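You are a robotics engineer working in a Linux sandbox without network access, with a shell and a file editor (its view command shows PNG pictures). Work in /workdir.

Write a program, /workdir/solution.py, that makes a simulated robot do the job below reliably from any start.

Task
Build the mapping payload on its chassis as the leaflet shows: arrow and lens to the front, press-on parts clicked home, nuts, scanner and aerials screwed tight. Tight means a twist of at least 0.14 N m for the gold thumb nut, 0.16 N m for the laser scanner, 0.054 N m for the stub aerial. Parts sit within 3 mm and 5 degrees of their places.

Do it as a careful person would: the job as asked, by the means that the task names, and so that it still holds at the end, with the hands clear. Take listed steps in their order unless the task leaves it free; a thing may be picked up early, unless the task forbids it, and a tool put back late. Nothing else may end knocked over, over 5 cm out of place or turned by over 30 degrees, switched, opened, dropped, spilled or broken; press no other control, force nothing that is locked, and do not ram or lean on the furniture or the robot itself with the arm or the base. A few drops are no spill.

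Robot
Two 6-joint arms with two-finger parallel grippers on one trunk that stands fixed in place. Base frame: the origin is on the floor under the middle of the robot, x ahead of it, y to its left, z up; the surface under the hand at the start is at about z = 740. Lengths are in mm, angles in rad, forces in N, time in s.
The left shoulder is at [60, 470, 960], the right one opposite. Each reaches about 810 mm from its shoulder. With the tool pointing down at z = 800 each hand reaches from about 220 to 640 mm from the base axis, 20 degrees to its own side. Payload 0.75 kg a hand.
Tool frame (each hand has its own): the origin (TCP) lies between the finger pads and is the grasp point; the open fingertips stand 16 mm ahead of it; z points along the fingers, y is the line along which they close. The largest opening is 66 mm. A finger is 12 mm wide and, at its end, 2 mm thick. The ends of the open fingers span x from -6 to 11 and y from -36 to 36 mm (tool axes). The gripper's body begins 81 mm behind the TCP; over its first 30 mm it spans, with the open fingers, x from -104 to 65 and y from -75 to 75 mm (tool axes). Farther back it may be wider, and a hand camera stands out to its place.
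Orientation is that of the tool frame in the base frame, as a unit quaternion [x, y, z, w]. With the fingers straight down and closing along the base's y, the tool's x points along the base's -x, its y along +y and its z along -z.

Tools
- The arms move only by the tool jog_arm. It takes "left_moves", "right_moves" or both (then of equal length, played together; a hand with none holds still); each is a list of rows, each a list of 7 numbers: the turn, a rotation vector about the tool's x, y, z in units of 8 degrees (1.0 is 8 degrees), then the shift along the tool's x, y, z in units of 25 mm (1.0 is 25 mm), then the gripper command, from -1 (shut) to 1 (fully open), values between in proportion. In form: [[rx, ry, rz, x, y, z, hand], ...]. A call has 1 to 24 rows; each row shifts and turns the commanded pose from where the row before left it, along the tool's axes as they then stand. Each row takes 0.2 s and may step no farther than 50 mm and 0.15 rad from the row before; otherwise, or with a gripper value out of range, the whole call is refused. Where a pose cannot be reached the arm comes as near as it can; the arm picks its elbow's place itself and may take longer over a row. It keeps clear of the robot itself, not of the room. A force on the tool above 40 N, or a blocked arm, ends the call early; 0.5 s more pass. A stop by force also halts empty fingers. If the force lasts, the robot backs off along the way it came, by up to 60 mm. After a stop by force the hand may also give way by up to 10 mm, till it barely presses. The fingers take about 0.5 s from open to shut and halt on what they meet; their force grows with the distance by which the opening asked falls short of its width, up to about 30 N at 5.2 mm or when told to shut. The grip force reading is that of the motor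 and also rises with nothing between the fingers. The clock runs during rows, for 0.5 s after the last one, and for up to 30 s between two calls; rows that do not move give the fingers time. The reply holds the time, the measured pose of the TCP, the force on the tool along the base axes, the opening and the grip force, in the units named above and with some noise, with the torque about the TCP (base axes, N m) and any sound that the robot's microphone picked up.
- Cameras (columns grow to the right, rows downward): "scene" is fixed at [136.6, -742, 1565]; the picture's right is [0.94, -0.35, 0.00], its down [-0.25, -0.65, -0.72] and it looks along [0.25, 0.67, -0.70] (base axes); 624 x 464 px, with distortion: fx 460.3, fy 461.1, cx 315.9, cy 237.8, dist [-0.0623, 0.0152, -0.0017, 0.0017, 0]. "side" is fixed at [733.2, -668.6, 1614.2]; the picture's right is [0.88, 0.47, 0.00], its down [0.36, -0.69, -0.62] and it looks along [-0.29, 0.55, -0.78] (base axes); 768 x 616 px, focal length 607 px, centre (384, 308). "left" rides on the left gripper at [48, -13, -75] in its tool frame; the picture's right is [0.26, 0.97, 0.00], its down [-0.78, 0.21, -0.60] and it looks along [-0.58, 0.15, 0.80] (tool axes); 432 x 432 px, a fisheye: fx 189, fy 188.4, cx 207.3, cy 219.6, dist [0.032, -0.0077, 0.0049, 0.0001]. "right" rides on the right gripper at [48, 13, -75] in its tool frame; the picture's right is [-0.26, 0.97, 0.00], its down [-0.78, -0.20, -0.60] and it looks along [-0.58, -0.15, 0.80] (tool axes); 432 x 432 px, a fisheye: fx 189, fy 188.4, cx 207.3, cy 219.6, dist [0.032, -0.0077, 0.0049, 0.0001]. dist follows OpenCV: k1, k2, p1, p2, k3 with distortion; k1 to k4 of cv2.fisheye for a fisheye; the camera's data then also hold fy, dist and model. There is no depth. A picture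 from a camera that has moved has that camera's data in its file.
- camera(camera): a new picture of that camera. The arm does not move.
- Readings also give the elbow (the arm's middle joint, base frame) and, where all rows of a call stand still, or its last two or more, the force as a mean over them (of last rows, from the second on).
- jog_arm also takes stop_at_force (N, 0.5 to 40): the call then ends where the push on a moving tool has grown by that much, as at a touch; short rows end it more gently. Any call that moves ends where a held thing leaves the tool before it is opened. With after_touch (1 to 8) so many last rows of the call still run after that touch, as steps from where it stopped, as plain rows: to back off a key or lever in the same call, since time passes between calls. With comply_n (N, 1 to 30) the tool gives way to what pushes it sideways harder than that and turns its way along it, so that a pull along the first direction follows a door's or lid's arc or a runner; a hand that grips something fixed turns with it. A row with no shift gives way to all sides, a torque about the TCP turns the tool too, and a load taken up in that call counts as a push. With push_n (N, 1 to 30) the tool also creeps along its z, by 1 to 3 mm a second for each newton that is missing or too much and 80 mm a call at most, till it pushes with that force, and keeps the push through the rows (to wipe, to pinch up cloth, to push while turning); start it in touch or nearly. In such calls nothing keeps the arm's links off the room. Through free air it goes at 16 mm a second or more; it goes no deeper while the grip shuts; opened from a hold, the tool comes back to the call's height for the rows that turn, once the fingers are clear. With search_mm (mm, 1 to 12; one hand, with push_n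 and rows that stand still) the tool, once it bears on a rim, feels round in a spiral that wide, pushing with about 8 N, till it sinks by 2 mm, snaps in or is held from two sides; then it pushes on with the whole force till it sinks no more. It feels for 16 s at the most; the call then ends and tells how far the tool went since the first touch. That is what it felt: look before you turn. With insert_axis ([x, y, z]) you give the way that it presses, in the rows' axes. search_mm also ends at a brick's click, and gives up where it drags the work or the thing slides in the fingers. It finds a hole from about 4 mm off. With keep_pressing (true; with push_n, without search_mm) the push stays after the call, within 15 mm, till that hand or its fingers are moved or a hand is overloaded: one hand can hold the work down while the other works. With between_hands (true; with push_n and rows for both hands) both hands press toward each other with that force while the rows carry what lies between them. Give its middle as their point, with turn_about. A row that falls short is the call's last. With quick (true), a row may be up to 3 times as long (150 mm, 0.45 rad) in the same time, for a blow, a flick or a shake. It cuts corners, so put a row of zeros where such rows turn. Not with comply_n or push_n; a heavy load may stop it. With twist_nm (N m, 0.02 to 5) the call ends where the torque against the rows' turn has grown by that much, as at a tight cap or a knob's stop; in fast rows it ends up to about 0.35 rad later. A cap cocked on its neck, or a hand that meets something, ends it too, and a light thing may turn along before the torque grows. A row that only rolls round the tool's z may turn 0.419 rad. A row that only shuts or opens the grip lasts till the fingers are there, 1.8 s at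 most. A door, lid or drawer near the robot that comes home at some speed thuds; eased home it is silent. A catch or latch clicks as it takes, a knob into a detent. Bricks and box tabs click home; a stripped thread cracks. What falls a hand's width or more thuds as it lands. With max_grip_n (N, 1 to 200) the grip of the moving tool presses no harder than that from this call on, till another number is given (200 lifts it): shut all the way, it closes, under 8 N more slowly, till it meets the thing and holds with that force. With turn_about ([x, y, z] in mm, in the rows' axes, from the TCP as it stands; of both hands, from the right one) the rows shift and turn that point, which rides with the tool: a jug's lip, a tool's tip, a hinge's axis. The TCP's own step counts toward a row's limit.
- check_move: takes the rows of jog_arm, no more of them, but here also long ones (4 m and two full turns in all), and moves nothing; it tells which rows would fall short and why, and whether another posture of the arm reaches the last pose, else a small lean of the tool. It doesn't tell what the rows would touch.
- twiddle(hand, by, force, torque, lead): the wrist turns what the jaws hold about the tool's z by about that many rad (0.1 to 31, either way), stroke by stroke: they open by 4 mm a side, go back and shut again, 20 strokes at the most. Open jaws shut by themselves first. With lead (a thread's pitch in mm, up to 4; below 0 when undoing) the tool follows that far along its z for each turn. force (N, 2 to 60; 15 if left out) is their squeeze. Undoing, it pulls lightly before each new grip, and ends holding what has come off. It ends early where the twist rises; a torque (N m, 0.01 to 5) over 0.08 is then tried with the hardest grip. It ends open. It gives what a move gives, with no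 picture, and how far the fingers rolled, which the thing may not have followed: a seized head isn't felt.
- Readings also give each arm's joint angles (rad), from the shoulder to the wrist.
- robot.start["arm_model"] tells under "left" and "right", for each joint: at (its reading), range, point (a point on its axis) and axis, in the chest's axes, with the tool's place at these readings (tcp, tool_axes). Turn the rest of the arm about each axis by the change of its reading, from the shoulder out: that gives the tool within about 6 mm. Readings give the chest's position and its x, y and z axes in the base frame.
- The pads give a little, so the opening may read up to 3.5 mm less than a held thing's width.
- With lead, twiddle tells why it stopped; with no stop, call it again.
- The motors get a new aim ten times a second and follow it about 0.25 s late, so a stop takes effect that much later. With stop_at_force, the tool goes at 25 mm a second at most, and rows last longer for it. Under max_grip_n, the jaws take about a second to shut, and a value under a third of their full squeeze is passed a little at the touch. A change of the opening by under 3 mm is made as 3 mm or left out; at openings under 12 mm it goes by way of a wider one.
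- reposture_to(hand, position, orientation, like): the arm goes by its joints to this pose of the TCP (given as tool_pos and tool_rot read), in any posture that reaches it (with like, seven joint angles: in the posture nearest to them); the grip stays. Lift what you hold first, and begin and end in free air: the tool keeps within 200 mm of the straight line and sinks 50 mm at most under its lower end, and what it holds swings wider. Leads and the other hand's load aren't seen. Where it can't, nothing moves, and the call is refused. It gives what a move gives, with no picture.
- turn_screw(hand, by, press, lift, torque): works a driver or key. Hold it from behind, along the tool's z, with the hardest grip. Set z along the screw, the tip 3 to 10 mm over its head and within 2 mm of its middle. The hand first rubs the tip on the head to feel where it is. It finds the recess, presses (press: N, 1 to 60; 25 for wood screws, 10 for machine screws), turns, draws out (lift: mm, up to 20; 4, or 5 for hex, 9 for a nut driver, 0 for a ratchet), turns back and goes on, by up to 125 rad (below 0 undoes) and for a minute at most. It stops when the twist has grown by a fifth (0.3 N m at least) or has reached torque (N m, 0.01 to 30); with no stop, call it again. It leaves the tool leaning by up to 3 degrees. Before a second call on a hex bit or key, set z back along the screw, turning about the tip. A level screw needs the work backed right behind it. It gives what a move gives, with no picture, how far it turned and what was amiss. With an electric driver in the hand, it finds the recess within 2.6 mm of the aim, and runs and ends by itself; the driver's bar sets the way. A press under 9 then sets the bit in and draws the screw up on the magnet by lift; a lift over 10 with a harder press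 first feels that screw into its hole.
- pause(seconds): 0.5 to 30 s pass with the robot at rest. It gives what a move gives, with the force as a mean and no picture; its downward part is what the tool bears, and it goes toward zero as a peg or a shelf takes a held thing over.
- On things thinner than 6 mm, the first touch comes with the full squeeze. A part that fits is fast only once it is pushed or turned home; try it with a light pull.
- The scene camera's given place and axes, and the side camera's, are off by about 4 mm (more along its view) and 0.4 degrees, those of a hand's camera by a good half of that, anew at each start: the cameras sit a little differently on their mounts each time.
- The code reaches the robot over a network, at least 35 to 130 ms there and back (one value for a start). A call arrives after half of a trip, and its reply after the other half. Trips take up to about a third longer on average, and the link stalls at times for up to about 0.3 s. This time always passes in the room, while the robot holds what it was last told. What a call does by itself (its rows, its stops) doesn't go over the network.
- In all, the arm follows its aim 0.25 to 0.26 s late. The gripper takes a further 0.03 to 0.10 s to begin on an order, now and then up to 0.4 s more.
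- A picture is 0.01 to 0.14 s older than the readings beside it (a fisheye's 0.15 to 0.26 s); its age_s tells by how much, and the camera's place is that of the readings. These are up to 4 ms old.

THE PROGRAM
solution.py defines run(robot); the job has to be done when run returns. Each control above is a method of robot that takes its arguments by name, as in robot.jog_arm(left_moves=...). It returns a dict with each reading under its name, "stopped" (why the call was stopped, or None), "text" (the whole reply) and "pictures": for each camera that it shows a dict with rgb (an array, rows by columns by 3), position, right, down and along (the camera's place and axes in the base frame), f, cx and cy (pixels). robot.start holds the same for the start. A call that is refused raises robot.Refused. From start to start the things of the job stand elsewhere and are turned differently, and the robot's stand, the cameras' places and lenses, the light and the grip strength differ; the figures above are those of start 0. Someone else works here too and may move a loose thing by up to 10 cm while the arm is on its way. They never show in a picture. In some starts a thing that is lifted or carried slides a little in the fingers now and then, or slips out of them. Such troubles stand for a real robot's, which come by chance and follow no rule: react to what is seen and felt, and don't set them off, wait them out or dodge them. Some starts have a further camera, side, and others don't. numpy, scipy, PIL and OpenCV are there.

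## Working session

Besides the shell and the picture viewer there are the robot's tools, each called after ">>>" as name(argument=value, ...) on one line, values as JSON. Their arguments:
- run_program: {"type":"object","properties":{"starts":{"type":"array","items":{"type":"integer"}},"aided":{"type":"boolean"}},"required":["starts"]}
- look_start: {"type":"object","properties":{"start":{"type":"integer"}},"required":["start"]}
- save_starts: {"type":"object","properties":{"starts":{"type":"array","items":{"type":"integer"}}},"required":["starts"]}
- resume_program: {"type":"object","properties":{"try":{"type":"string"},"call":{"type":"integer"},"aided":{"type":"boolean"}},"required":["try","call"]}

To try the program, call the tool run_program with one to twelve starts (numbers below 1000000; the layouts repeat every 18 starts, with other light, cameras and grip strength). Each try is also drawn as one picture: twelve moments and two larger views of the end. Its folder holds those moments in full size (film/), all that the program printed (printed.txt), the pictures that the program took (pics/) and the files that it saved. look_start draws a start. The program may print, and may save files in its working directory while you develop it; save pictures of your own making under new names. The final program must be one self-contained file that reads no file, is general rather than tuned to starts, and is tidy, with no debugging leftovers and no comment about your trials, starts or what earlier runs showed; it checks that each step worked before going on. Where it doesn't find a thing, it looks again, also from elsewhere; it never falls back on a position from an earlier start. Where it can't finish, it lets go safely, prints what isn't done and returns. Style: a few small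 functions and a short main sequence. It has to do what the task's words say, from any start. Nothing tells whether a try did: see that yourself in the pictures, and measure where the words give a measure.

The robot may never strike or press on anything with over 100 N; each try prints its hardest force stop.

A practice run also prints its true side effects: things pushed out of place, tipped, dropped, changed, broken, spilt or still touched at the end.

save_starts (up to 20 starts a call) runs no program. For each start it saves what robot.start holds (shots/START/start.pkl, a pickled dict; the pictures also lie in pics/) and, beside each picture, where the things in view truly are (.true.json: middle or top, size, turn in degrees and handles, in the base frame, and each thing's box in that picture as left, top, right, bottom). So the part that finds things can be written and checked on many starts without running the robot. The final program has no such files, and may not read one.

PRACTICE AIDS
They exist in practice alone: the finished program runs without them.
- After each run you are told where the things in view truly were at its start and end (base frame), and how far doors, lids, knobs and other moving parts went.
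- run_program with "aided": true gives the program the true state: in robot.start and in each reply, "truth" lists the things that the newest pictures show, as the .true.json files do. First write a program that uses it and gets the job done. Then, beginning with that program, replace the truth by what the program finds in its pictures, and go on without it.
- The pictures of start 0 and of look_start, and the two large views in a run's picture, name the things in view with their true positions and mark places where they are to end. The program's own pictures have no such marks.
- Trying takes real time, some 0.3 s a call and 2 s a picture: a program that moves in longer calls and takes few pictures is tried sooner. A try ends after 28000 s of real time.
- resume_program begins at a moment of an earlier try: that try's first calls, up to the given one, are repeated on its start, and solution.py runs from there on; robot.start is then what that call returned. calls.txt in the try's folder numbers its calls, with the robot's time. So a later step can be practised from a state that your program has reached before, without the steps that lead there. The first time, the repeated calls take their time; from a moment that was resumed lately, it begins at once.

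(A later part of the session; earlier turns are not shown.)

```bash
cd /workdir && cat src/e_world.py src/g_plan.py
```

```text
# ----------------------------------------------------------------------------
# What the robot believes: one Kalman filter over the arms' errors and all poses
# ----------------------------------------------------------------------------

OFFSETS, GIVE, STRAY, CAMERA = slice(0, 6), slice(6, 12), slice(12, 18), slice(18, 24)
STRAY_SPREAD = np.array([0.001, 0.0012, 0.0015, 0.003, 0.003, 0.003])
ARM_SPREAD = np.r_[[0.015, 0.015, 0.02, 0.04, 0.035, 0.04], [0, 0.001, 0.002, 0.008, 0.008, 0], STRAY_SPREAD, [2.2] * 3, [0.004] * 3]
CHANCE = np.random.default_rng(1).normal(size=(1500, 6))


def spread(across, height, tilt, yaw):
    """The covariance of a pose from its errors in mm and degrees."""
    return np.diag([across, across, height, *np.radians([tilt, tilt, yaw])]) ** 2


def both(rotation):
    return np.kron(np.eye(2), rotation[:3, :3])


def lever(arm):
    """Carries a small motion from one point of a body to another, arm away."""
    out = np.eye(6)
    out[:3, 3:] = np.cross(np.eye(3), arm).T
    return out


class Thing:
    """Something on the table, or in a hand; then its place is kept in the tool frame."""

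    def __init__(self, kind, shape, pose, slot):
        self.kind, self.shape, self.place, self.slot = kind, shape, pose, slot
        self.holder, self.built, self.lost = None, False, False

    @property
    def pose(self):
        return self.holder.pose @ self.place if self.holder else self.place

    @property
    def centre(self):
        return carry(self.pose, self.shape.centre)


class Hand(Arm):
    """An arm with what the pictures have shown of its errors."""

    def __init__(self, robot, side, slot):
        super().__init__(robot, side)
        self.slot, self.errors, self.seen_at, self.load = slot, np.zeros(24), self.joints.copy(), None

    def error(self, joints):
        return self.errors[OFFSETS] + self.errors[GIVE] * weight_torques(self.side, joints) + self.errors[STRAY]

    def read(self, reply):
        super().read(reply)
        self.known = None

    @property
    def true_joints(self):
        return self.joints + self.error(self.joints)

    @property
    def pose(self):
        if self.known is None:
            self.known = tool_pose(self.side, self.true_joints)
        return self.known

    def joints_for(self, pose):
        joints = solve(self.side, pose)
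        return joints - self.error(joints)


def located(picture, scene, index, doubt):
    """Fits a thing of the scene to the picture within its doubt: pose, quality, and the weighted edge equations."""
    shape, guess = scene[index]
    edges = Edges(picture, scene, index, 120)
    if len(edges.points) < 10:
        return None
    points, _, normals, gain = edges.placed(guess)
    slope = np.c_[gain, np.cross(points - guess[:3, 3], gain)]
    blur = np.sqrt(((slope @ doubt) * slope).sum(1).mean())
    starts = [guess]
    if blur > 2:
        steps = CHANCE[:int(min(40 * blur ** 2, 1500))] @ np.linalg.cholesky(doubt).T
        moved = points[:, None] + steps[:, :3] + np.cross(steps[:, 3:], (points - guess[:3, 3])[:, None])
        pixels = picture.project(moved)
        rises = sum(picture.colours(pixels, image) * normals[:, None, k:k + 1] for k, image in enumerate(picture.slopes))
        starts += [nudged(guess, steps[k]) for k in np.argsort(-edges.likeness(rises).mean(0))[:3]]
    fits = [settled(picture, scene, index, start, doubt, blur > 1) for start in starts]
    return max(fits, key=lambda fit: fit[1])


def settled(picture, scene, index, pose, doubt, wide):
    shape, guess = scene[index]
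    pull, scene = np.linalg.inv(doubt), list(scene)
    for reach, widths in [(6, (3, 2, 1.4)), (3, (1.4, 1, 0.7)), (2, (0.7, 0.6))][0 if wide else 1:]:
        scene[index] = shape, pose
        edges = Edges(picture, scene, index, int(np.clip(6 * shape.radius, 150, 450)))
        if len(edges.points) < 10:
            return pose, 0.0, None, None
        points, pixels, normals, gain = edges.placed(pose)
        places, weights = edges.search(pixels, normals, reach)
        slope, step = np.c_[gain, np.cross(points - pose[:3, 3], gain)], np.zeros(6)
        for width in np.repeat(widths, 2):
            offsets, trust = matched(places, weights, slope @ step, width)
            weight = trust / (width ** 2 + (0.25 * norm(gain)) ** 2) / 3
            firm = (slope.T * weight) @ slope
            step = np.linalg.solve(firm + pull, (slope.T * weight) @ offsets + pull @ difference(pose, guess))
        pose = nudged(pose, step)
    return pose, trust.mean(), firm, (slope.T * weight) @ (offsets - slope @ step)


class World:
    def __init__(self, robot):
        self.robot, self.things = robot, []
        self.hands = [Hand(robot, side, slice(24 * i, 24 * i + 24)) for i, side in enumerate(SHOULDER)]
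        self.doubt = np.diag(np.tile(ARM_SPREAD, 2) ** 2 + 1e-14)

    def add(self, kind, pose, doubt, shape=None):
        size = len(self.doubt)
        thing = Thing(kind, shape or SHAPES[kind], pose, slice(size, size + 6))
        self.doubt = np.pad(self.doubt, (0, 6))
        self.things.append(thing)
        self.reset(thing, pose, doubt)
        return thing

    def reset(self, thing, pose, doubt, holder=None):
        """Starts anew with a thing at this pose in the base frame, on its own or held."""
        frame = inverse(holder.pose) if holder else np.eye(4)
        thing.place, thing.holder, thing.lost = frame @ pose, holder, False
        self.doubt[thing.slot], self.doubt[:, thing.slot] = 0, 0
        self.doubt[thing.slot, thing.slot] = both(frame) @ doubt @ both(frame).T

    def attach(self, thing, base, seat, doubt):
        """Fixes a thing at its seat on another, so that what is seen of one tells of both."""
        self.reset(thing, base.pose @ seat, doubt)
        link = lever(thing.pose[:3, 3] - base.pose[:3, 3])
        shared = link @ self.doubt[base.slot]
        self.doubt[thing.slot] += shared
        self.doubt[:, thing.slot] += shared.T
        self.doubt[thing.slot, thing.slot] += shared[:, base.slot] @ link.T

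    def loosen(self, thing, doubt):
        frame = both(inverse(thing.holder.pose)) if thing.holder else np.eye(6)
        self.doubt[thing.slot, thing.slot] += frame @ doubt @ frame.T

    def hand_slope(self, hand, point):
        """How a point that rides on a hand moves with the filter's state."""
        slope = np.zeros((6, len(self.doubt)))
        joints = jacobian(hand.side, hand.true_joints, point)
        slope[:, hand.slot][:, :18] = np.c_[joints, joints * weight_torques(hand.side, hand.joints), joints]
        return slope

    def thing_slope(self, thing):
        slope = self.hand_slope(thing.holder, thing.pose[:3, 3]) if thing.holder else np.zeros((6, len(self.doubt)))
        slope[:, thing.slot] = both(thing.holder.pose) if thing.holder else np.eye(6)
        return slope

    def camera_slope(self, hand, point):
        slope = self.hand_slope(hand, point)
        slope[:, hand.slot][:, CAMERA] = lever(point - self.camera_pose(hand)[:3, 3]) @ both(hand.pose)
        return slope

    @staticmethod
    def camera_pose(hand):
        return hand.pose @ nudged(MOUNT[hand.side], hand.errors[CAMERA])

    def forget_stray(self):
        """The play in the joints is drawn anew as they move."""
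        for hand in self.hands:
            kept = np.exp(-np.abs(hand.joints - hand.seen_at).max() / 0.3 - 0.01)
            slots = np.arange(len(self.doubt))[hand.slot][STRAY]
            self.doubt[slots] *= kept
            self.doubt[:, slots] *= kept
            self.doubt[slots, slots] += (1 - kept ** 2) * STRAY_SPREAD ** 2
            hand.errors[STRAY] *= kept
            hand.seen_at, hand.known = hand.joints.copy(), None

    def shoot(self, hand, data=None):
        data = data or self.robot.camera(camera=hand.side)["pictures"][hand.side]
        picture = Picture(data)
        hand.joints = solve(hand.side, picture.pose @ inverse(MOUNT[hand.side]))
        self.forget_stray()
        picture.hand, picture.pose = hand, self.camera_pose(hand)
        return picture

    def scene(self, hand):
        """The things that are known, then the looking hand's fingers, then the other hand."""
        other = self.hands[hand is self.hands[0]]
        return ([(thing.shape, thing.pose) for thing in self.things if not thing.lost]
                + [(fingers_shape(round(hand.gap * 2) / 2), hand.pose), (hand_shape(other.side, round(other.gap)), other.pose)])

    def fit(self, picture, thing, least=0.3):
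        """Finds a thing (None: the fingers) near where it is believed to be, and learns from it. Returns the quality."""
        hand, scene = picture.hand, self.scene(picture.hand)
        picture.pose = self.camera_pose(hand)
        index = [t for t in self.things if not t.lost].index(thing) if thing else len(scene) - 2
        shape, pose = scene[index]
        slope = (self.thing_slope(thing) if thing else self.hand_slope(hand, pose[:3, 3])) - self.camera_slope(hand, pose[:3, 3])
        sight = carry(pose, shape.centre) - picture.pose[:3, 3]
        floor = spread(0.12, 0.12, 9 / shape.radius, 7 / shape.radius)
        floor[:3, :3] += np.outer(sight, sight) * ((0.1 + 0.001 * norm(sight)) / shape.radius) ** 2
        found = located(picture, scene, index, slope @ self.doubt @ slope.T + floor)
        if found is None or found[1] < least:
            return found[1] if found else None
        fitted, quality, firm, rest = found
        sizes, axes = np.linalg.eigh(firm + 1e-6 * np.eye(6))
        root = (axes * np.sqrt(sizes)).T
        self.update(root @ slope, root @ difference(pose, fitted) + axes.T @ rest / np.sqrt(sizes), np.eye(6) + root @ floor @ root.T)
        return quality

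    def update(self, slope, miss, noise):
        """A Kalman step; a measure far from what was expected counts for less."""
        expected = slope @ self.doubt @ slope.T
        self.surprise = miss @ np.linalg.solve(expected + noise, miss)
        gain = np.linalg.solve(expected + noise * max(1, self.surprise / 12), slope @ self.doubt).T
        change = gain @ miss
        self.doubt -= gain @ slope @ self.doubt
        self.doubt = (self.doubt + self.doubt.T) / 2
        for hand in self.hands:
            hand.errors += change[hand.slot]
            hand.known = None
        for thing in self.things:
            thing.place = nudged(thing.place, change[thing.slot])


# ----------------------------------------------------------------------------
# Planning: which arm takes a part, by which grip, and by way of which spots
# ----------------------------------------------------------------------------

Grip = collections.namedtuple("Grip", "pose width cost")
Hold = collections.namedtuple("Hold", "hand grip part")
DOWN = turn("y", 180)


def grips(spot, width, azimuths, floor=None, inset=4.5, most=55, cost=0.0):
    """Grips on a spot of a part, closing along y turned by each azimuth, leaning by up to most degrees.

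    The fingertips go inset beyond the spot or, given a floor, down to that height on the part."""
    out = []
    for azimuth, lean in itertools.product(azimuths, range(-most, most + 1, 5)):
        sine, cosine = abs(np.sin(np.radians(lean))), np.cos(np.radians(lean))
        depth = inset if floor is None else (spot[2] - floor - 5 * sine) / cosine
        out.append(Grip(shift(*spot) @ turn("z", azimuth) @ turn("y", lean) @ DOWN @ shift(*(depth * UP - TIP)), width, cost))
    return out


ALONG_X, ALONG_Y = (90, 270), (0, 180)
GRIPS = {
    "damper": grips((0, 0, 8), 16, [0], inset=4.5, most=135),
    "deck": [g for y in (0, 15, -15, 30, -30) for g in grips((0, y, 2.5), 58, ALONG_X, floor=0.5, cost=abs(y) / 30)],
    "board": [g for y in (0, 18, -18, 25, -25) for g in grips((0, y, 4), 45, ALONG_X, floor=1.0, cost=abs(y) / 30)],
    "heat sink": grips((0, 0, 10), 40, ALONG_X, floor=4) + grips((0, 0, 10), 40, ALONG_Y, floor=4),
    "fan": grips((0, 0, 6), 40, [0], floor=1.5),
    "motion sensor": grips((0, 0, 13), 22, ALONG_X, floor=7) + grips((0, 0, 13), 20, ALONG_Y, floor=7),
    "camera": grips((0, 0, 20), 22, ALONG_Y, floor=13) + grips((-8.2, 0, 18), 40.4, ALONG_X, most=135, cost=0.3),
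    "bridge": [g for y in (0, 15, -15, 30, -30) for g in grips((0, y, 44), 48, ALONG_X, inset=4, cost=abs(y) / 30)],
    "nut": grips((0, 0, 8), 20, [0], floor=2.5),
    "scanner": grips((0, 0, 45), 56, [0], inset=5),
    "marker": grips((0, 0, 13), 16, [0]),
    "drive": [g for z in (28, 35) for g in grips((-1.5, 0, z), 34, ALONG_Y, inset=4, most=135)] + grips((0, 0, 35), 12, ALONG_X),
    "aerial": grips((0, 0, 32), 13.5, [0]),
}


def variants(kind):
    period = SYMMETRY.get(kind, 360) or 15
    return np.array([turn("z", angle) for angle in range(0, 360, period)])


class Field:
    """A shape's distances on a grid, to look many points up at once."""

    def __init__(self, shape, step):
        self.low, self.step = (shape.low - 12).astype(np.float32), step
        xs, ys, zs = (np.arange(a, b + 12, step) for a, b in zip(self.low, shape.high))
        plane = np.stack(np.meshgrid(0, ys, zs, indexing="ij"), -1).reshape(-1, 3)
        self.values = np.array([shape.distance(plane + [x, 0, 0]).reshape(len(ys), -1) for x in xs], np.float32)

    def __call__(self, points):
        cells = ((points - self.low) / self.step + 0.5).astype(np.int16).clip(0, np.array(self.values.shape, np.int16) - 1)
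        return self.values[cells[..., 0], cells[..., 1], cells[..., 2]]


@functools.lru_cache(None)
def hand_fields():
    solids = hand_shape("right", 0).solids
    return Field(Shape(solids[0:4:2]), 1.0), Field(Shape(solids[4:]), 3.0)


def room(side, tools, gaps, points):
    """How near the hand comes to any of the points, for each tool pose and opening."""
    finger, body = hand_fields()
    found = np.full(len(tools), 12.0)
    for first in range(0, len(tools) * (len(points) > 0), 64):
        some = slice(first, first + 64)
        local = (points - tools[some, None, :3, 3]).astype(np.float32) @ tools[some, :3, :3].astype(np.float32)
        local[..., 1] *= 1 if side == "right" else -1
        found[some] = body(local).min(1) - 3
        local[..., 1] = np.abs(local[..., 1]) - gaps[some, None] / 2
        found[some] = np.minimum(found[some], finger(local).min(1))
    return found


def above_table(side, tools, gaps):
    """How far the fingertips stay above the table, and the rest of the hand off the table and the robot's body."""
    points = hand_shape(side, 0).points
    x, z = (tools[:, k, :3] @ points.T + tools[:, k, 3:] for k in (0, 2))
    fingers, off_body = points[:, 2] > -60, np.maximum(x - 200 + 0.4 * (z - 770), z - 860 - 300 * (np.abs(tools[:, 1, 3:]) > 300))
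    return z[:, fingers].min(1) - np.abs(tools[:, 2, 1]) * gaps / 2 - TABLE_Z, np.minimum(z - TABLE_Z, off_body + 3)[:, ~fingers].min(1)


def obstacles(world, near, but=(), reach=230):
    """Points on all that stands about a spot, the nearest closest together."""
    points = np.vstack([carry(t.pose, t.shape.skin) for t in world.things if t not in but and not t.lost and not t.holder])
    away = norm((points - near)[:, :2])
    points, away = points[away < reach], away[away < reach]
    cells = np.c_[away < 55, (points / np.where(away < 55, 2.0, 6.0)[:, None]).round()]
    return points[np.unique(cells, axis=0, return_index=True)[1]]


def strain(hand, tools):
    """The cost of tool poses to the arm: infinite out of reach, high when stretched or leaning far."""
    joints = solve(hand.side, tools) - hand.errors[OFFSETS]
    lean = np.arccos(np.clip(-tools[..., 2, 2], -1, 1))
    return np.where(leeway(joints) > 0, 0.6 * lean ** 2 + 1.2 * np.exp(-leeway(joints) / 0.15), np.inf)


@functools.lru_cache(None)
def grip_table(kind):
    """The grips of a kind that keep clear of the part itself: the list, and its poses, widths and costs."""
    poses, widths, _ = (np.array(column) for column in zip(*GRIPS[kind]))
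    clear = np.minimum(*(room(side, poses, widths + 6, SHAPES[kind].skin) for side in SHOULDER)) > 1
    kept = list(itertools.compress(GRIPS[kind], clear))
    return kept, *(np.array(column) for column in zip(*kept))


class Station:
    """A pose of a part, with the cost of holding it there for each arm and grip."""

    def __init__(self, world, thing, pose, slack, checked=True):
        self.world, self.thing, self.pose, self.checked = world, thing, pose, False
        self.grips, poses, widths, _ = grip_table(thing.kind)
        self.parts = pose @ variants(thing.kind)
        self.tools = (self.parts[:, None] @ poses).reshape(-1, 4, 4)
        self.gaps = np.tile(np.minimum(widths + slack, 66), len(self.parts))
        self.each = np.full((2, len(self.tools)), np.inf)
        for costs, hand in zip(self.each, world.hands):
            tips, body = above_table(hand.side, self.tools, self.gaps)
            free = (tips > 0.2) & (body > 3) & (self.tools[:, 2, 2] < -0.4)
            if free.any():
                costs[free] = strain(hand, self.tools[free]) + np.exp(-(body[free] - 3) / 5)
        if checked:
            self.check()

    @property
    def cost(self):
        return self.each.reshape(2, len(self.parts), -1).min(1)

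    def check(self):
        """Adds what it costs to come near other things."""
        points = obstacles(self.world, carry(self.pose, self.thing.shape.centre), [self.thing])
        for costs, hand in zip(self.each, self.world.hands):
            free = np.isfinite(costs)
            left = room(hand.side, self.tools[free], self.gaps[free], points)
            costs[free] += np.where(left > 0.4, 3 * np.exp(-left / 2.5), np.inf)
        self.checked = True

    def hold(self, arm, grip):
        variant = self.each[arm].reshape(len(self.parts), -1)[:, grip].argmin()
        return Hold(self.world.hands[arm], self.grips[grip], self.parts[variant])


def free_spots(world, thing):
    """A few open spots of the table: good for the left arm, for the right one, and for both."""
    spots = np.array(list(itertools.product(range(240, 601, 20), range(-440, 441, 20))), float)
    points = obstacles(world, np.zeros(3), [thing], np.inf)
    tree = cKDTree(points[:, :2])
    size = np.sort(thing.shape.high - thing.shape.low)[1] / 2
    opening = np.minimum(tree.query(spots)[0] - size, 110)
    misses = [np.abs(norm(spots - shoulder[:2]) - 450) for shoulder in SHOULDER.values()]
    chosen = []
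    for miss in (np.maximum(*misses), *misses):
        score = np.where(opening > 18, opening - 0.7 * miss, -np.inf)
        for _ in range(3):
            for spot in chosen:
                score[norm(spots - spot) < 55] = -np.inf
            if np.isfinite(score.max()):
                chosen.append(spots[score.argmax()])
    return chosen, points


def rests(world, thing):
    """Stations on open spots of the table, where the part can be put down and taken anew."""
    spots, points = free_spots(world, thing)
    period = SYMMETRY.get(thing.kind, 360)
    ways = [turn("z", yaw) for yaw in range(0, period or 1, 30)]
    if thing.kind in LYING and thing.pose[2, 2] < 0.7:
        ways += [turn("z", yaw) @ LYING[thing.kind] for yaw in range(0, 360, 30)]
    out = []
    for spot, way in itertools.product(spots, ways):
        pose = shift(*spot, TABLE_Z) @ way
        local = carry(inverse(pose), points)
        if not ((local > thing.shape.low - 14) & (local < thing.shape.high + 14)).all(1).any():
            out.append(Station(world, thing, pose, 14, checked=False))
    return out


def plan(world, thing, goal, start=None, regrip=3.0):
    """The first leg of the cheapest way to the goal: cost, how to take the part, how to set it down, and whether that is the goal."""
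    start = start or Station(world, thing, thing.pose, 14)
    extra = grip_table(thing.kind)[3]
    total = start.cost + extra + goal.cost
    best = np.unravel_index(total.argmin(), total.shape)
    direct = total[best], start.hold(*best), goal.hold(*best), True
    stations = rests(world, thing) if total[best] > regrip + 1 else []
    while stations:
        costs = np.array([station.cost for station in stations])
        layers, onward = [goal.cost], []
        for _ in range(2):
            onward.append((costs + extra + layers[-1]).min((1, 2)) + regrip)
            layers.append((costs + onward[-1][:, None, None]).min(0))
        totals = np.array([start.cost + extra + layer for layer in layers])
        depth, arm, grip = np.unravel_index(totals.argmin(), totals.shape)
        if depth == 0:
            break
        way, held = [], (arm, grip)
        for k in range(depth - 1, -1, -1):
            way.append((costs[:, held[0], held[1]] + onward[k]).argmin())
            held = np.unravel_index((costs[way[-1]] + extra + layers[k]).argmin(), extra.shape[:0] + costs.shape[1:])
        unchecked = [stations[i] for i in way if not stations[i].checked]
        if not unchecked:
            return totals.min(), start.hold(arm, grip), stations[way[0]].hold(arm, grip), False
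        unchecked[0].check()
    return direct
```

```bash
cd /workdir && cat src/h_skills.py src/i_handle.py harness.py e4.py dev.py build.py t3.py show.py
```

```text
# ----------------------------------------------------------------------------
# Moving and looking
# ----------------------------------------------------------------------------

def height_map(world, margin):
    """Looks up the top of all that stands within margin of some points."""
    heights = np.full((240, 320), TABLE_Z, np.float32)
    heights[:36] = 840

    def cells(points):
        return tuple(np.moveaxis(((points[..., :2] + [0, 800]) / 5).astype(int).clip(0, [239, 319]), -1, 0))

    for thing in world.things:
        if not thing.holder and not thing.lost:
            points = carry(thing.pose, thing.shape.skin)
            np.maximum.at(heights, cells(points), points[:, 2])
    heights = cv2.dilate(heights, cv2.getStructuringElement(cv2.MORPH_ELLIPSE, (2 * (margin // 5) + 1,) * 2))
    return lambda points: heights[cells(points)]


def route(world, hand, goal, margin=25):
    """Joints that take the tool up, over all that is in the way, and down to the goal."""
    ends = np.array([hand.true_joints, solve(hand.side, goal)])
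    count = int(max(norm(goal[:3, 3] - hand.pose[:3, 3]) / 15, np.abs(ends[1] - ends[0]).max() / 0.08)) + 2
    tools = np.array([tool_pose(hand.side, joints) for joints in np.linspace(*ends, count)])
    tools[:, :3, 3] = np.linspace(hand.pose[:3, 3], goal[:3, 3], count)
    skin = hand_shape(hand.side, round(max(hand.gap, hand.opening))).skin[::4]
    if hand.load:
        skin = np.vstack([skin, carry(hand.load.place, hand.load.shape.skin)])
    points = skin @ tools[:, :3, :3].swapaxes(1, 2) + tools[:, None, :3, 3]
    needed = tools[:, 2, 3] + (height_map(world, margin)(points) + margin - points[..., 2]).max(1).clip(0)
    tools[:, 2, 3] = np.minimum(np.maximum.accumulate(needed), np.maximum.accumulate(needed[::-1])[::-1])
    tools = np.concatenate([line(hand.pose, tools[0]), tools[1:-1], line(tools[-1], goal)])
    path = np.unwrap(solve(hand.side, tools), axis=0).clip(LOWEST - 0.12, HIGHEST + 0.04)
    return [joints - hand.error(joints) for joints in path]


def line(start, end, spacing=8):
    """Tool poses along the straight way between two."""
    step = difference(start, end)
    return np.array([nudged(start, k * step) for k in np.linspace(0, 1, int(norm(step[:3]) / spacing) + 2)])


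def travel(world, hand, goal):
    hand.follow(route(world, hand, goal), pace=0.07)


def glide(hand, goal, pace=0.025, rest=1, free=True):
    """Takes the tool straight to a pose."""
    hand.follow([hand.joints_for(pose) for pose in line(hand.pose, goal)[1:]], pace, rest, free)


def settle(hand, goal, point, slack, tries=3):
    """Comes down on a pose, anew if a point of the tool misses its place by more than slack (across, up)."""
    for left in range(tries - 1, -1, -1):
        glide(hand, goal)
        miss = carry(hand.pose, point) - carry(goal, point)
        if not left or (norm(miss[:2]) < slack[0] and abs(miss[2]) < slack[1]):
            return miss
        glide(hand, shift(z=8) @ goal, rest=0)


def viewpoint(world, hand, target, distance, swing=0, lean=0, roll=0):
    """A tool pose within reach from which the camera sees a point past the fingertips, or None.

    The angles count from the way the arm reaches out; the lean is changed as far as need be."""
    leans = np.arange(-30, 66, 5)
    behind = shift(*(distance * np.array([0.2, 0, -0.98]) - MOUNT[hand.side][:3, 3]))
    spot = shift(*target) @ turn("z", heading(target - SHOULDER[hand.side]) + swing)
    tools = np.array([spot @ turn("y", -angle) @ DOWN @ turn("z", roll) @ behind for angle in leans])
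    points = hand_shape(hand.side, 66).skin[::4] @ tools[:, :3, :3].swapaxes(1, 2) + tools[:, None, :3, 3]
    free = (points[..., 2] - height_map(world, 20)(points)).min(1) > 20
    costs = np.where(free & (leeway(solve(hand.side, tools)) > 0.1), np.abs(leans - lean), np.inf)
    return tools[costs.argmin()] if np.isfinite(costs.min()) else None


def look(world, hand, *things):
    """Takes a picture and fits the things to it; tells how well each of them fits."""
    picture = world.shoot(hand)
    return [world.fit(picture, thing) for thing in things]


def park(world, hand):
    sign = np.sign(SHOULDER[hand.side][1])
    spot = shift(300, 450 * sign, 960) @ DOWN
    if norm(hand.pose[:3, 3] - spot[:3, 3]) > 40:
        travel(world, hand, spot)


def calibrate(world, hand):
    """Learns an arm's errors by looking at the chassis from all round."""
    middle = carry(world.chassis.pose, [0, 60 * np.sign(SHOULDER[hand.side][1]), PLATE_Z])
    for view in [(260, 0, 10, 0), (220, 40, 25, 0), (200, 20, 25, 80), (190, -40, 35, 20), (200, -20, 15, -80), (200, 0, 30, -150), (170, 0, 45, 0)]:
        pose = viewpoint(world, hand, middle, *view)
        if pose is not None:
            travel(world, hand, pose)
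            look(world, hand, None, world.chassis)
# ----------------------------------------------------------------------------
# Taking parts up, setting them down and pressing them home
# ----------------------------------------------------------------------------

def other(world, hand):
    return world.hands[hand is world.hands[0]]


def take(world, thing, hold):
    """Grips a part and lifts it; tells whether it is in the hand."""
    hand, grip = hold.hand, hold.grip
    park(world, other(world, hand))
    thing.place = thing.place @ min(variants(thing.kind), key=lambda v: norm(difference(thing.pose @ v, hold.part)[3:]))
    hand.opening = min(grip.width + 14, 66)
    travel(world, hand, shift(z=35) @ thing.pose @ grip.pose)
    if (look(world, hand, thing)[0] or 0) < 0.3:
        return False
    glide(hand, shift(z=12) @ thing.pose @ grip.pose)
    look(world, hand, thing)
    miss = settle(hand, thing.pose @ grip.pose, TIP, (1.5, 1.0))
    look(world, hand, thing)
    hand.grip(0)
    note(world, "take", thing.kind, hand.side, "miss", miss, "gap", hand.gap, "of", grip.width)
    centred = inverse(hand.pose) @ thing.pose
    centred[1, 3] -= carry(centred @ grip.pose, TIP)[1]
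    world.reset(thing, hand.pose @ centred, spread(0.8, 0.8, 3, 3), hand)
    hand.load = thing
    glide(hand, shift(z=25) @ hand.pose)
    before = thing.place
    note(world, "held", look(world, hand, thing)[0], difference(before, thing.place) * [1, 1, 1, 57, 57, 57], "gap", hand.gap)
    return True


def bear(hand, point, force, rest=2):
    """Pushes straight down on a point of the base frame, from where the joints were last led."""
    torques = jacobian(hand.side, hand.true_joints, point)[2] * -force / 1000
    aim = hand.aimed(hand.goal, hand.way) + torques / STIFFNESS
    hand.send([*np.linspace(hand.aim, aim, 3)[1:], *[aim] * rest])


def relax(hand):
    """Takes the push off, and leaves the tool where it is."""
    hand.goal, hand.way = hand.joints.copy(), np.zeros(6)
    hand.send(np.linspace(hand.aim, hand.aimed(hand.goal, hand.way), 3)[1:])


def let_go(world, hand, slack=8):
    thing = hand.load
    relax(hand)
    hand.grip(hand.gap + 2 + slack)
    world.reset(thing, thing.pose, spread(1.5, 1.5, 2, 3))
    hand.load = None
    glide(hand, shift(z=30) @ hand.pose)


def set_down(world, thing, hold):
    """Puts the held part on the table."""
    hand = hold.hand
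    travel(world, hand, shift(z=20) @ hold.part @ inverse(thing.place))
    look(world, hand, thing)
    glide(hand, shift(z=6) @ hold.part @ inverse(thing.place))
    glide(hand, shift(z=-1) @ hold.part @ inverse(thing.place), free=False)
    bear(hand, thing.centre, 1.5)
    note(world, "set down", difference(hold.part, thing.pose) * [1, 1, 1, 57, 57, 57])
    where = thing.pose[:2, 3] - hold.part[:2, 3]
    let_go(world, hand, 12)
    world.reset(thing, shift(*where) @ hold.part, spread(2, 0.2, 0.3, 4))
    note(world, "lies", look(world, hand, thing)[0])


def probes(doubt):
    """Spots to try for a hole, the likeliest first."""
    spots = np.array([(2.2 * (i + j % 2 / 2), 1.9 * j) for i in range(-4, 5) for j in range(-4, 5)])
    return spots[np.argsort(((spots @ np.linalg.inv(doubt)) * spots).sum(1))]


def seek(world, thing, base, seat, rim, tries=12):
    """Lowers the held part at one spot after another till it sinks below the rim of its mate."""
    hand = thing.holder

    def over(height, spot=(0, 0)):
        return shift(*spot, height) @ base.pose @ seat @ inverse(thing.place)

    def off():
        return difference(base.pose @ seat, thing.pose) * [1, 1, 1, 57, 57, 57]

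    travel(world, hand, over(rim + 25))
    world.loosen(thing, spread(1.5, 1.5, 2, 2))
    for height in (rim + 10, rim + 5):
        before = thing.place
        note(world, "look", *look(world, hand, thing, base), difference(before, thing.place) * [1, 1, 1, 57, 57, 57], "gap", hand.gap)
        glide(hand, over(height))
    look(world, hand, thing, base)
    sight = unit(thing.centre - world.camera_pose(hand)[:3, 3])[:2]
    for spot in probes(np.eye(2) + 6 * np.outer(sight, sight))[:tries]:
        settle(hand, over(rim + 3, spot), thing.place[:3, 3], (1.0, 2.0))
        glide(hand, over(rim - 1.5, spot), rest=0, free=False)
        bear(hand, thing.pose[:3, 3], 4)
        note(world, "probe", spot, off(), hand.force)
        if off()[2] < rim - 2.2:
            return True
        look(world, hand, thing)
        glide(hand, over(rim + 8, spot), free=False)
    return False


def press(world, thing, base, seat, most=24):
    """Follows the held part down into its mate and pushes till it snaps."""
    hand = thing.holder

    def off():
        return difference(base.pose @ seat, thing.pose) * [1, 1, 1, 57, 57, 57]

    hand.sounds.clear()
    while off()[2] > 3:
        height = off()[2]
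        glide(hand, shift(*off()[:2], max(height - 5, 1)) @ base.pose @ seat @ inverse(thing.place), rest=0, free=False)
        bear(hand, thing.pose[:3, 3], 3)
        note(world, "sink", off(), hand.force)
        if off()[2] > height - 1:
            break
    hand.goal = hand.joints.copy()
    for force in range(6, most + 1, 3):
        bear(hand, thing.pose[:3, 3], force)
        note(world, "press", force, off(), hand.force, hand.sounds, hand.reply["stopped"] or "")
        if hand.sounds or hand.reply["stopped"]:
            break
    look(world, hand, thing, base)
    return bool(hand.sounds)
# ---- development harness (logging, checkpoints, truth) ----
import pickle,time,io,traceback
np.set_printoptions(precision=2,suppress=True,linewidth=200)
NAMES={'sensor deck':'deck','red heat sink':'heat sink','orange motion sensor':'motion sensor','blue bridge':'bridge','blue damper':'damper','computer board':'board','small fan':'fan','white camera':'camera','gold thumb nut':'nut','laser scanner':'scanner','red data drive':'drive','stub aerial':'aerial'}
def truth_pose(t):
    k=NAMES[t['name']]; sh=SHAPES[k]; R=turn('z',t['yaw']+90)
    if t['tilt']>80: R=turn('z',t['yaw']+{'damper':180,'drive':270,'camera':180}[k])@LYING[k]; R[:3,3]=0
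    T=shift(*t['centre'])@R@shift(*-sh.centre)
    if k not in('deck','aerial'): T[2,3]=740+(LYING[k][2,3] if t['tilt']>80 else 0)
    return k,T
def listed(t): return t['things'] if isinstance(t,dict) else (t or [])
class Logged:
    def __init__(s,robot,n=0):
        s.robot=robot; s.start=robot.start; s.Refused=robot.Refused; s.n=n; s.f=open('log.pkl','wb'); s.world=None; s.truth=listed(robot.start.get('truth')); s.clock=0
    def put(s,**k): pickle.dump(dict(n=s.n,**k),s.f); s.f.flush()
    def __getattr__(s,name):
        if name.startswith('_'): raise AttributeError(name)
        def call(**k):
            r=getattr(s.robot,name)(**k); s.n+=1; s.clock=r.get('clock',s.clock)
            if r.get('truth'): s.truth=listed(r['truth'])
            s.put(what=name,args=k,reply={a:b for a,b in r.items() if a!='pictures' or name=='camera'},aims={h.side:h.aim.copy() for h in s.world.hands} if s.world else None)
            return r
        return call
_fit=World.fit
def _logfit(w,pic,thing,*a,**k):
    before=(thing or pic.hand).pose.copy(); cam0=w.camera_pose(pic.hand); w.surprise=-1; q=_fit(w,pic,thing,*a,**k)
    if isinstance(w.robot,Logged):
        w.robot.put(what='fit',side=pic.hand.side,kind=thing.kind if thing else 'fingers',q=q,surprise=w.surprise,before=before,cam0=cam0,after=(thing or pic.hand).pose.copy(),cam=w.camera_pose(pic.hand),
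            tool=pic.hand.pose.copy(),gap=pic.hand.gap,things=[(t.kind,t.pose.copy()) for t in w.things if not t.lost],index=[t for t in w.things if not t.lost].index(thing) if thing else -1)
    return q
World.fit=_logfit
def note(w,*a):
    t=' '.join(('%.2f'%x if isinstance(x,float) else str(x)) for x in a); w.robot.put(what='note',text=t)
    with open('notes.txt','a') as f: f.write('%d %.0fs %s\n'%(w.robot.n,w.robot.clock,t))
class _P(pickle.Pickler):
    def persistent_id(s,o):
        if isinstance(o,Logged): return ('robot',)
        if isinstance(o,Shape):
            for k,v in SHAPES.items():
                if v is o: return ('shape',k)
        if isinstance(o,type) and o.__name__ in('World','Hand','Thing','Shape','Solid','Grip','Hold'): return ('class',o.__name__)
def save(w,name,**extra):
    with open('ck_%s.pkl'%name,'wb') as f: _P(f).dump((w.robot.n,w,extra))
    note(w,'CHECKPOINT',name,'call',w.robot.n)
def load(rb,path):
    class U(pickle.Unpickler):
        def persistent_load(s,p): return rb if p[0]=='robot' else SHAPES[p[1]] if p[0]=='shape' else globals()[p[1]]
    n,w,extra=U(open(path,'rb')).load()
    if isinstance(rb,Logged): rb.n=n; rb.world=w
    return w,extra
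def said(h):
    t=h.reply['text']; return ' | '.join(l for l in t.split('\n') if l and not l.startswith(('left_','right_','clock','chest')))[:400]
def truth_world(rb):
    w=World(rb); rb.world=w; th=rb.truth; ae=[t for t in th if 'aerial' in t['name']][0]['centre']
    w.chassis=w.add('chassis',shift(ae[0]-17,ae[1]+301,740),spread(2,.2,.05,.1))
    for t in th:
        k,T=truth_pose(t); w.add(k,T,spread(1.5,.2,.3,2) if k not in('deck','aerial') else spread(2,2,3,2))
        if k=='aerial': w.add(k,shift(0,-48)@T,spread(3,1,1,3))
    return w
def run(robot):
    rb=Logged(robot)
    try: experiment(rb)
    except Exception: print(traceback.format_exc()[-900:])
def refind(w,h,x):
    glide(h,shift(z=80)@h.pose); w.shoot(h)
    c=[truth_pose(t)[1] for t in w.robot.truth if NAMES.get(t['name'])==x.kind]
    c=[T for T in c if all(norm(T[:3,3]-t.pose[:3,3])>15 for t in w.things if t is not x and t.kind==x.kind)]
    if c: w.reset(x,min(c,key=lambda T:norm(T[:3,3]-x.pose[:3,3])),spread(3,.2,.3,3))
    note(w,'REFIND',x.kind,len(c),x.pose[:3,3])
JOB=[('damper','chassis',shift(x,y,PLATE_Z),6) for x,y in DAMPER_PINS]+[('deck','chassis',shift(z=PLATE_Z+16),5.5),('board','deck',shift(z=3),4.6),('heat sink','board',shift(z=9.3),6.7),('fan','heat sink',shift(z=13.3),4),
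 ('camera','deck',shift(0,-78,3),4.5),('motion sensor','deck',shift(0,79,3),4.5),('bridge','deck',shift(z=3),58.6)]
def build(w,i,kind,base,seat,rim):
    base=[t for t in w.things if t.kind==base][0]
    x=min([t for t in w.things if t.kind==kind and not t.built],key=lambda t:norm(t.centre-(base.pose@seat)[:3,3]))
    for leg in range(6):
        c,a,b,done=plan(w,x,Station(w,x,base.pose@seat,8)); h=a.hand
        note(w,'PLAN',kind,c,h.side,done,(a.part@a.grip.pose)[:3,2],(b.part@b.grip.pose)[:3,2],(b.part@b.grip.pose)[:3,0])
        if not np.isfinite(c): return False
        if not take(w,x,a):
            refind(w,h,x); continue
        if done: break
        set_down(w,x,b)
    var=inverse(base.pose)@b.part
    save(w,'held%d'%i,var=var)
    if not seek(w,x,base,var,rim): return False
    ok=press(w,x,base,var); let_go(w,h); w.attach(x,base,var,spread(.5,.7,.5,.5)); x.built=True
    note(w,'built',ok,*look(w,h,base,x),difference(base.pose@var,x.pose)*[1,1,1,57,57,57])
    return ok
def experiment(rb):
    if CK: w,ex=load(rb,CK)
    else:
        w=truth_world(rb)
        for h in w.hands: park(w,h)
        for h in w.hands:
            calibrate(w,h); park(w,h); note(w,h.side,h.errors[:6]*1e3,h.errors[18:21])
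    for i,j in enumerate(JOB):
        if i<FIRST: continue
        save(w,'step%d'%i)
        if not build(w,i,*j) or i==LAST: break
    save(w,'end')
    for h in w.hands:
        if not h.load: park(w,h)
CK=None; FIRST=0; LAST=99
"""Loads the source parts into one namespace for offline work."""
import os,glob,pickle,json,sys,time
os.environ['OMP_NUM_THREADS']=os.environ['OPENBLAS_NUM_THREADS']='1'
for _f in sorted(glob.glob('/workdir/src/[a-y]_*.py')): exec(compile(open(_f).read(),_f,'exec'))
np.set_printoptions(precision=2,suppress=True,linewidth=200)
from plot import grid,panel
def overlay(pic,items,T,half,n=400,raw=False,label=''):
    """items: list of (points in base, colour)"""
    eye=pic.pose[:3,3]; z=np.array(T,float)-eye; d=norm(z); z/=d; x=np.cross(z,UP)
    if norm(x)<.2: x=-pic.pose[:3,0]-z*(z@-pic.pose[:3,0])
    x=unit(x); y=np.cross(z,x); f=n/2/half*d
    g=(np.stack(np.meshgrid(np.arange(n),np.arange(n)),-1)-n/2+.5)/f
    uv=pic.project(eye+100*(z+g[...,:1]*x+g[...,1:]*y)).astype(np.float32)
    im=cv2.remap(pic.rgb,uv,None,cv2.INTER_CUBIC); im=(255*np.clip(im/255,0,1)**.75).astype(np.uint8)[...,::-1].copy()
    for P,col in items:
        if not len(P): continue
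        q=(np.asarray(P)-eye)@np.c_[x,y,z]; q=q[q[:,2]>1]; u=q[:,:2]/q[:,2:]*f+n/2-.5
        for a in u[np.abs(u).max(1)<5000]: cv2.circle(im,(int(round(a[0]*16)),int(round(a[1]*16))),12,col,-1,cv2.LINE_AA,4)
    cv2.putText(im,str(label),(3,14),0,.45,(0,255,255)); return im
def raw(pic,items=(),k=2,label=''):
    im=cv2.resize((255*np.clip(pic.rgb/255,0,1)**.75).astype(np.uint8)[...,::-1].copy(),None,fx=k,fy=k,interpolation=cv2.INTER_CUBIC)
    for P,col in items:
        if len(P):
            for a in (pic.project(np.asarray(P))+.5)*k-.5: cv2.circle(im,(int(round(a[0]*16)),int(round(a[1]*16))),12,col,-1,cv2.LINE_AA,4)
    cv2.putText(im,str(label),(3,14),0,.45,(0,255,255)); return im
exec(compile(open('/workdir/harness.py').read(),'harness.py','exec'))
def readlog(run):
    run=run if os.path.exists(run) else sorted(glob.glob('/workdir/runs/%s*'%run))[0]
    out=[]; f=open(run+'/log.pkl','rb')
    while True:
        try: out.append(pickle.load(f))
        except EOFError: return out
def shapeof(k): return SHAPES.get(k)
def fitview(log,i,half=None,n=330,bare=False):
    """overlay of fit record i: red = before, green = after"""
    r=log[i]; c=[x for x in log[:i] if x['what']=='camera'][-1]; pic=Picture(c['reply']['pictures'][r['side']])
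    items=[]
    for col,cam,T in (((0,0,255),r['cam0'],r['before']),((0,255,0),r['cam'],r['after'])):
        sc=[(shapeof(k),p) for k,p in r['things'] if shapeof(k)]+[(fingers_shape(round(r['gap']*2)/2),r['tool'])]
        ix=r['index'] if r['index']>=0 else len(sc)-1
        if r['index']>=0: ix=sum(1 for k,p in r['things'][:ix] if shapeof(k))
        sc[ix]=(sc[ix][0],T); pic.pose=cam; e=Edges(pic,sc,ix,200)
        items.append((carry(r['cam']@inverse(cam)@T,e.points),col))
    sh=sc[ix][0]
    return overlay(pic,[] if bare else items,carry(r['after'],sh.centre),half or sh.radius*1.25+6,n,label='%d %s q%.2f s%.0f'%(r['n'],r['kind'],r['q'] or 0,r['surprise']))
"""python3 build.py [exp-file]: writes solution.py from src (and the dev harness when an experiment is named)."""
import glob,sys
parts=sorted(glob.glob('/workdir/src/[a-y]_*.py'))
text='\n\n'.join(open(f).read().strip('\n')+'\n' for f in parts)
if len(sys.argv)>1:
    text="import os\nos.environ['OMP_NUM_THREADS']=os.environ['OPENBLAS_NUM_THREADS']='1'\n"+text+'\n\n'+open('/workdir/harness.py').read()+'\n\n'+open(sys.argv[1]).read()
    for a in sys.argv[2:]: text+='\n'+a+'\n'
compile(text,'solution.py','exec'); open('/workdir/solution.py','w').write(text); print(len(text.splitlines()),'lines')
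from dev import *
class R:
    def reposture_to(s,**k): return s.start
def truth_of(s):
    th={}
    for f in glob.glob(f'/workdir/shots/{s}/pics/*.true.json'):
        for t in listed(json.load(open(f))): th[t['name'],tuple(t['centre'])]=t
    return [t for t in th.values() if t['name'] in NAMES]
ZD=PLATE_Z+16; ZT=ZD+3
SEATS=[('damper',shift(x,y,PLATE_Z)) for x,y in DAMPER_PINS]+[('deck',shift(z=ZD)),('board',shift(z=ZT)),('heat sink',shift(z=ZT+9.3)),('fan',shift(z=ZT+22.7)),('camera',shift(0,-78,ZT)),('motion sensor',shift(0,79,ZT)),
 ('bridge',shift(z=ZT))]+[('nut',shift(0,y,ZT+46)) for y in DECK_STUDS]+[('scanner',shift(z=ZT+46))]+[('marker',shift(x,y,PLATE_Z+h)) for x,y,h in POSTS]+[('drive',shift(-54,0,PLATE_Z))]+[('aerial',shift(x,y,PLATE_Z+3.7)) for x,y in AERIAL_STUDS]
def world_of(s):
    rb=R(); rb.start=pickle.load(open(f'shots/{s}/start.pkl','rb')); rb.truth=truth_of(s); w=truth_world(rb)
    for y in (-180,-230): w.add('marker',shift(260,y,740),spread(3,.3,.3,3))
    return w,w.chassis
def lean(T): return np.degrees(np.arccos(-T[2,2]))*np.sign(T[2,0])
if __name__=='__main__':
  for s in map(int,sys.argv[1:]):
    w,ch=world_of(s); t0=time.time(); out=[]
    for k,seat in SEATS:
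        c=[t for t in w.things if t.kind==k and not t.built]
        if not c: continue
        x=min(c,key=lambda t:norm(t.centre-(ch.pose@seat)[:3,3])); g=Station(w,x,ch.pose@seat,8); txt=k[:6]+':'; st=Station(w,x,x.pose,14)
        for _ in range(4):
            c,a,b,done=plan(w,x,g)
            txt+='%s%.0f>%.0f'%(a.hand.side[0],lean(a.part@a.grip.pose),lean(b.part@b.grip.pose))+('(%.1f)'%c if done else ',')
            x.place=b.part
            if done: break
        x.place=ch.pose@seat; x.built=True
        if c>3.5 or txt.count(',')>1: out.append(txt+('[take %.1f put %.1f]'%(st.cost.min(),g.cost.min())))
    print(s,ch.pose[:2,3],' '.join(out))
"""show.py run [kind] [from] [to] [bare]: overlays of the fits"""
from dev import *
a=sys.argv; log=readlog(a[1]); kind=a[2] if len(a)>2 else ''; lo=int(a[3]) if len(a)>3 else 0; hi=int(a[4]) if len(a)>4 else 10**9
ix=[i for i,r in enumerate(log) if r['what']=='fit' and any(k in r['kind'] for k in kind.split(',')) and lo<=r['n']<=hi]
ix=[ix[k] for k in thinned(len(ix),12)]
grid([fitview(log,i,bare=len(a)>5) for i in ix],4); print(len(ix))
```

View /workdir/v/leaflet.png

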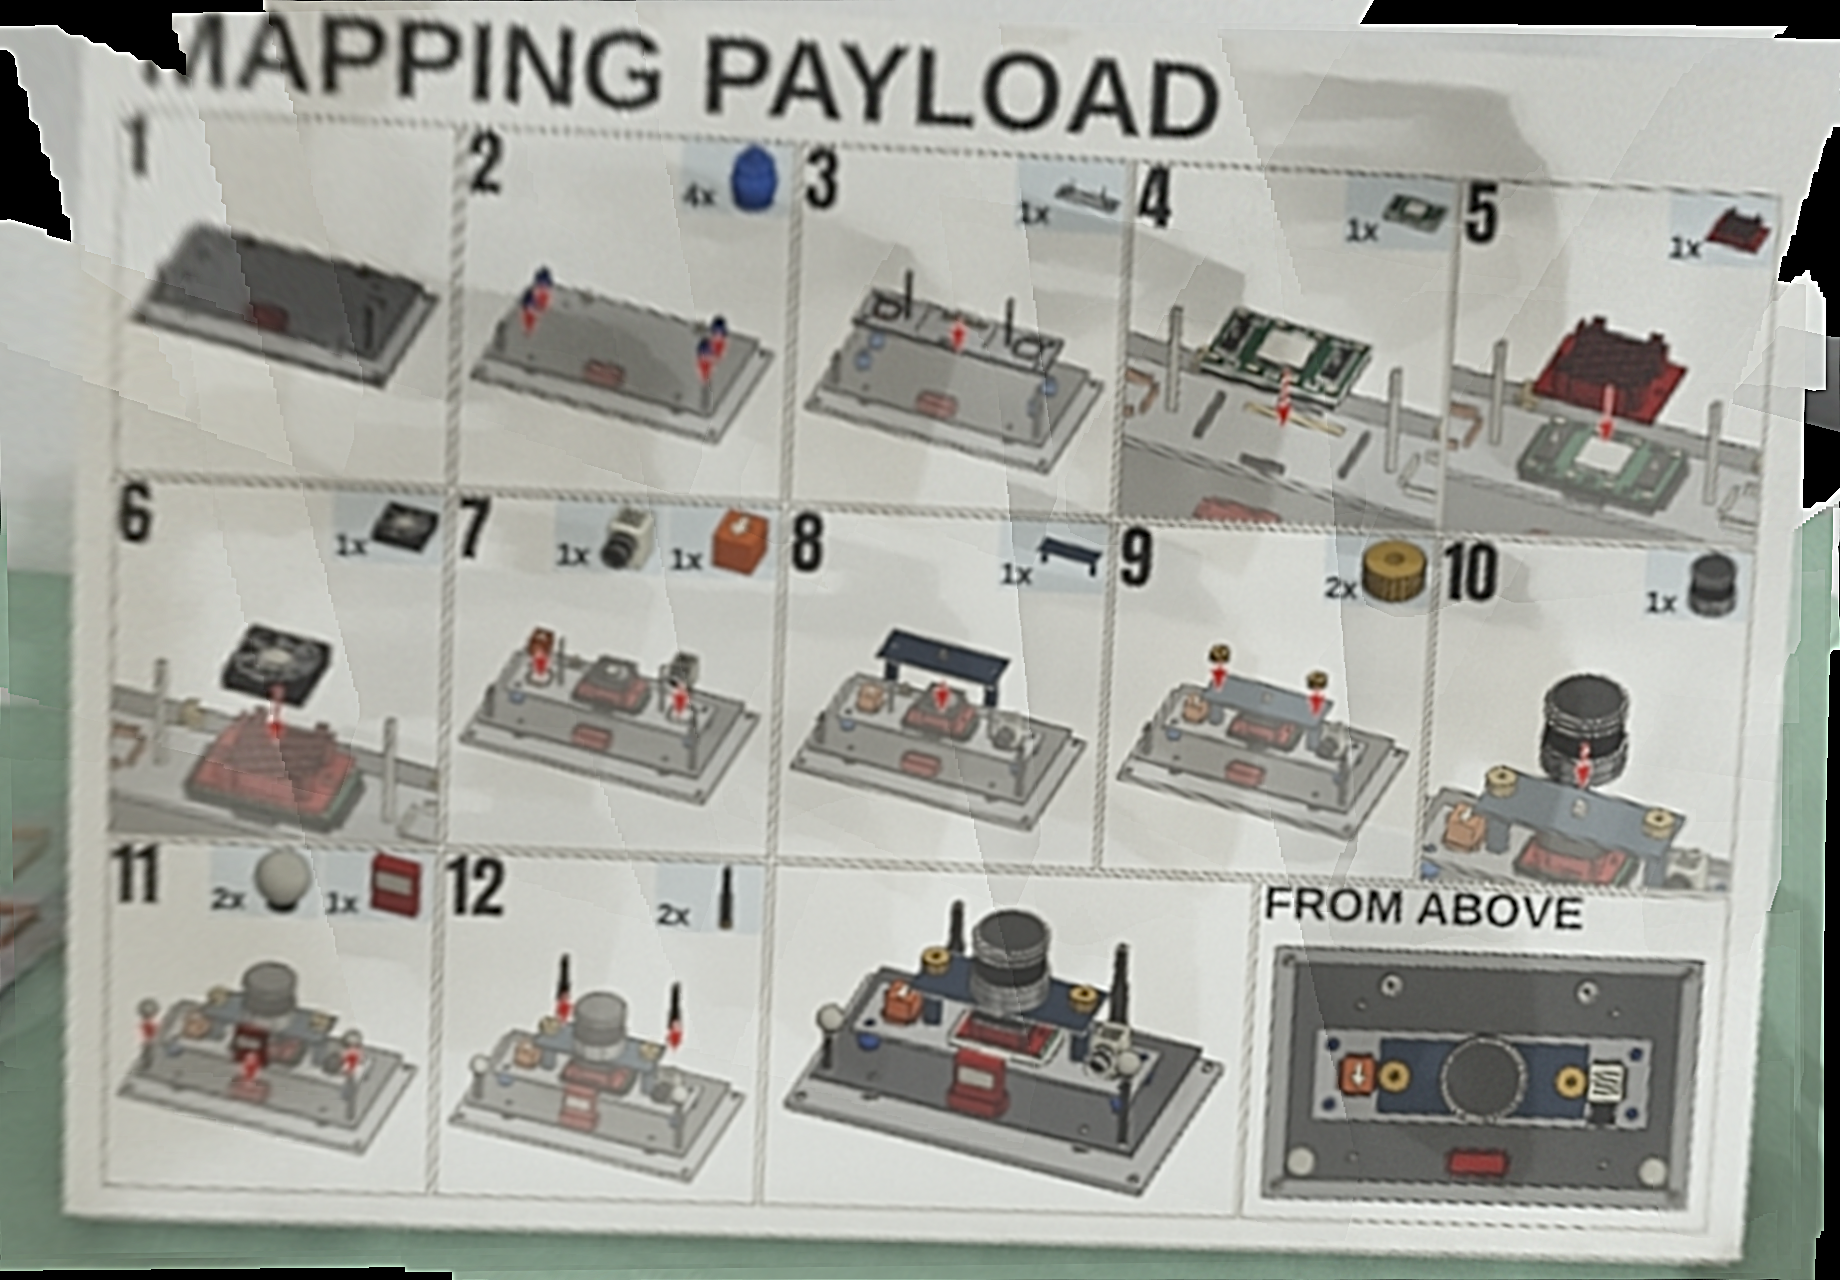

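```bash
cd /workdir && ls runs/020_start15 runs/020_start15/film | head -50; ls shots/6/pics; cat plot.py | head -40
```

```text
runs/020_start15:
calls.txt
ck_end.pkl
ck_held0.pkl
ck_held1.pkl
ck_step0.pkl
ck_step1.pkl
film
film.png
log.pkl
notes.txt
pics
printed.txt
solution.py

runs/020_start15/film:
00_0s.png
01_18s.png
02_29s.png
03_51s.png
04_66s.png
05_91s.png
06_105s.png
07_126s.png
08_141s.png
09_172s.png
10_192s.png
11_223s.png
000_left.json
000_left.png
000_left.true.json
000_right.json
000_right.png
000_right.true.json
000_scene.json
000_scene.png
000_scene.true.json
000_side.json
000_side.png
000_side.true.json
import numpy as np, cv2
COL=[(200,0,0),(0,140,0),(0,0,220),(0,150,200),(180,0,180),(150,150,0),(0,0,0),(120,120,120)]
def panel(series,w=400,h=260,title='',line=True):
    im=np.full((h,w,3),255,np.uint8)
    xs=np.concatenate([np.asarray(s[0],float) for s in series]); ys=np.concatenate([np.asarray(s[1],float) for s in series])
    x0,x1,y0,y1=np.nanmin(xs),np.nanmax(xs),np.nanmin(ys),np.nanmax(ys); x1+=1e-9; y1+=1e-9
    f=lambda x,y:(int(45+(x-x0)/(x1-x0)*(w-55)),int(h-22-(y-y0)/(y1-y0)*(h-42)))
    def ticks(a,b):
        st=10**np.floor(np.log10((b-a)/2.5)); st*=[k for k in (1,2,5,10) if (b-a)/st/k<=7][0]; return np.arange(np.ceil(a/st),np.floor(b/st)+1)*st
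    for t in ticks(x0,x1): cv2.line(im,f(t,y0),f(t,y1),(225,)*3); cv2.putText(im,'%g'%round(t,6),(f(t,y0)[0]-10,h-6),0,.38,(0,0,0))
    for t in ticks(y0,y1): cv2.line(im,f(x0,t),f(x1,t),(225,)*3); cv2.putText(im,'%g'%round(t,6),(2,f(x0,t)[1]+4),0,.38,(0,0,0))
    for i,s in enumerate(series):
        P=[f(a,b) for a,b in zip(s[0],s[1]) if np.isfinite(b)]
        for p in P: cv2.circle(im,p,2,COL[i%8],-1)
        if line:
            for p,q in zip(P,P[1:]): cv2.line(im,p,q,COL[i%8],1,cv2.LINE_AA)
    cv2.putText(im,title,(50,13),0,.45,(0,0,0)); return im
def grid(ims,n,path='v/m.png'):
    h=max(i.shape[0] for i in ims); w=max(i.shape[1] for i in ims)
    ims=[np.pad(i,((0,h-i.shape[0]),(0,w-i.shape[1]),(0,0))) for i in ims]; ims+=[ims[0]*0]*(-len(ims)%n)
    cv2.imwrite(path,np.vstack([np.hstack(ims[i:i+n]) for i in range(0,len(ims),n)]))
```

```bash
cd /workdir && python3 show.py 020_start15 damper 86 128
```

```text
8
```

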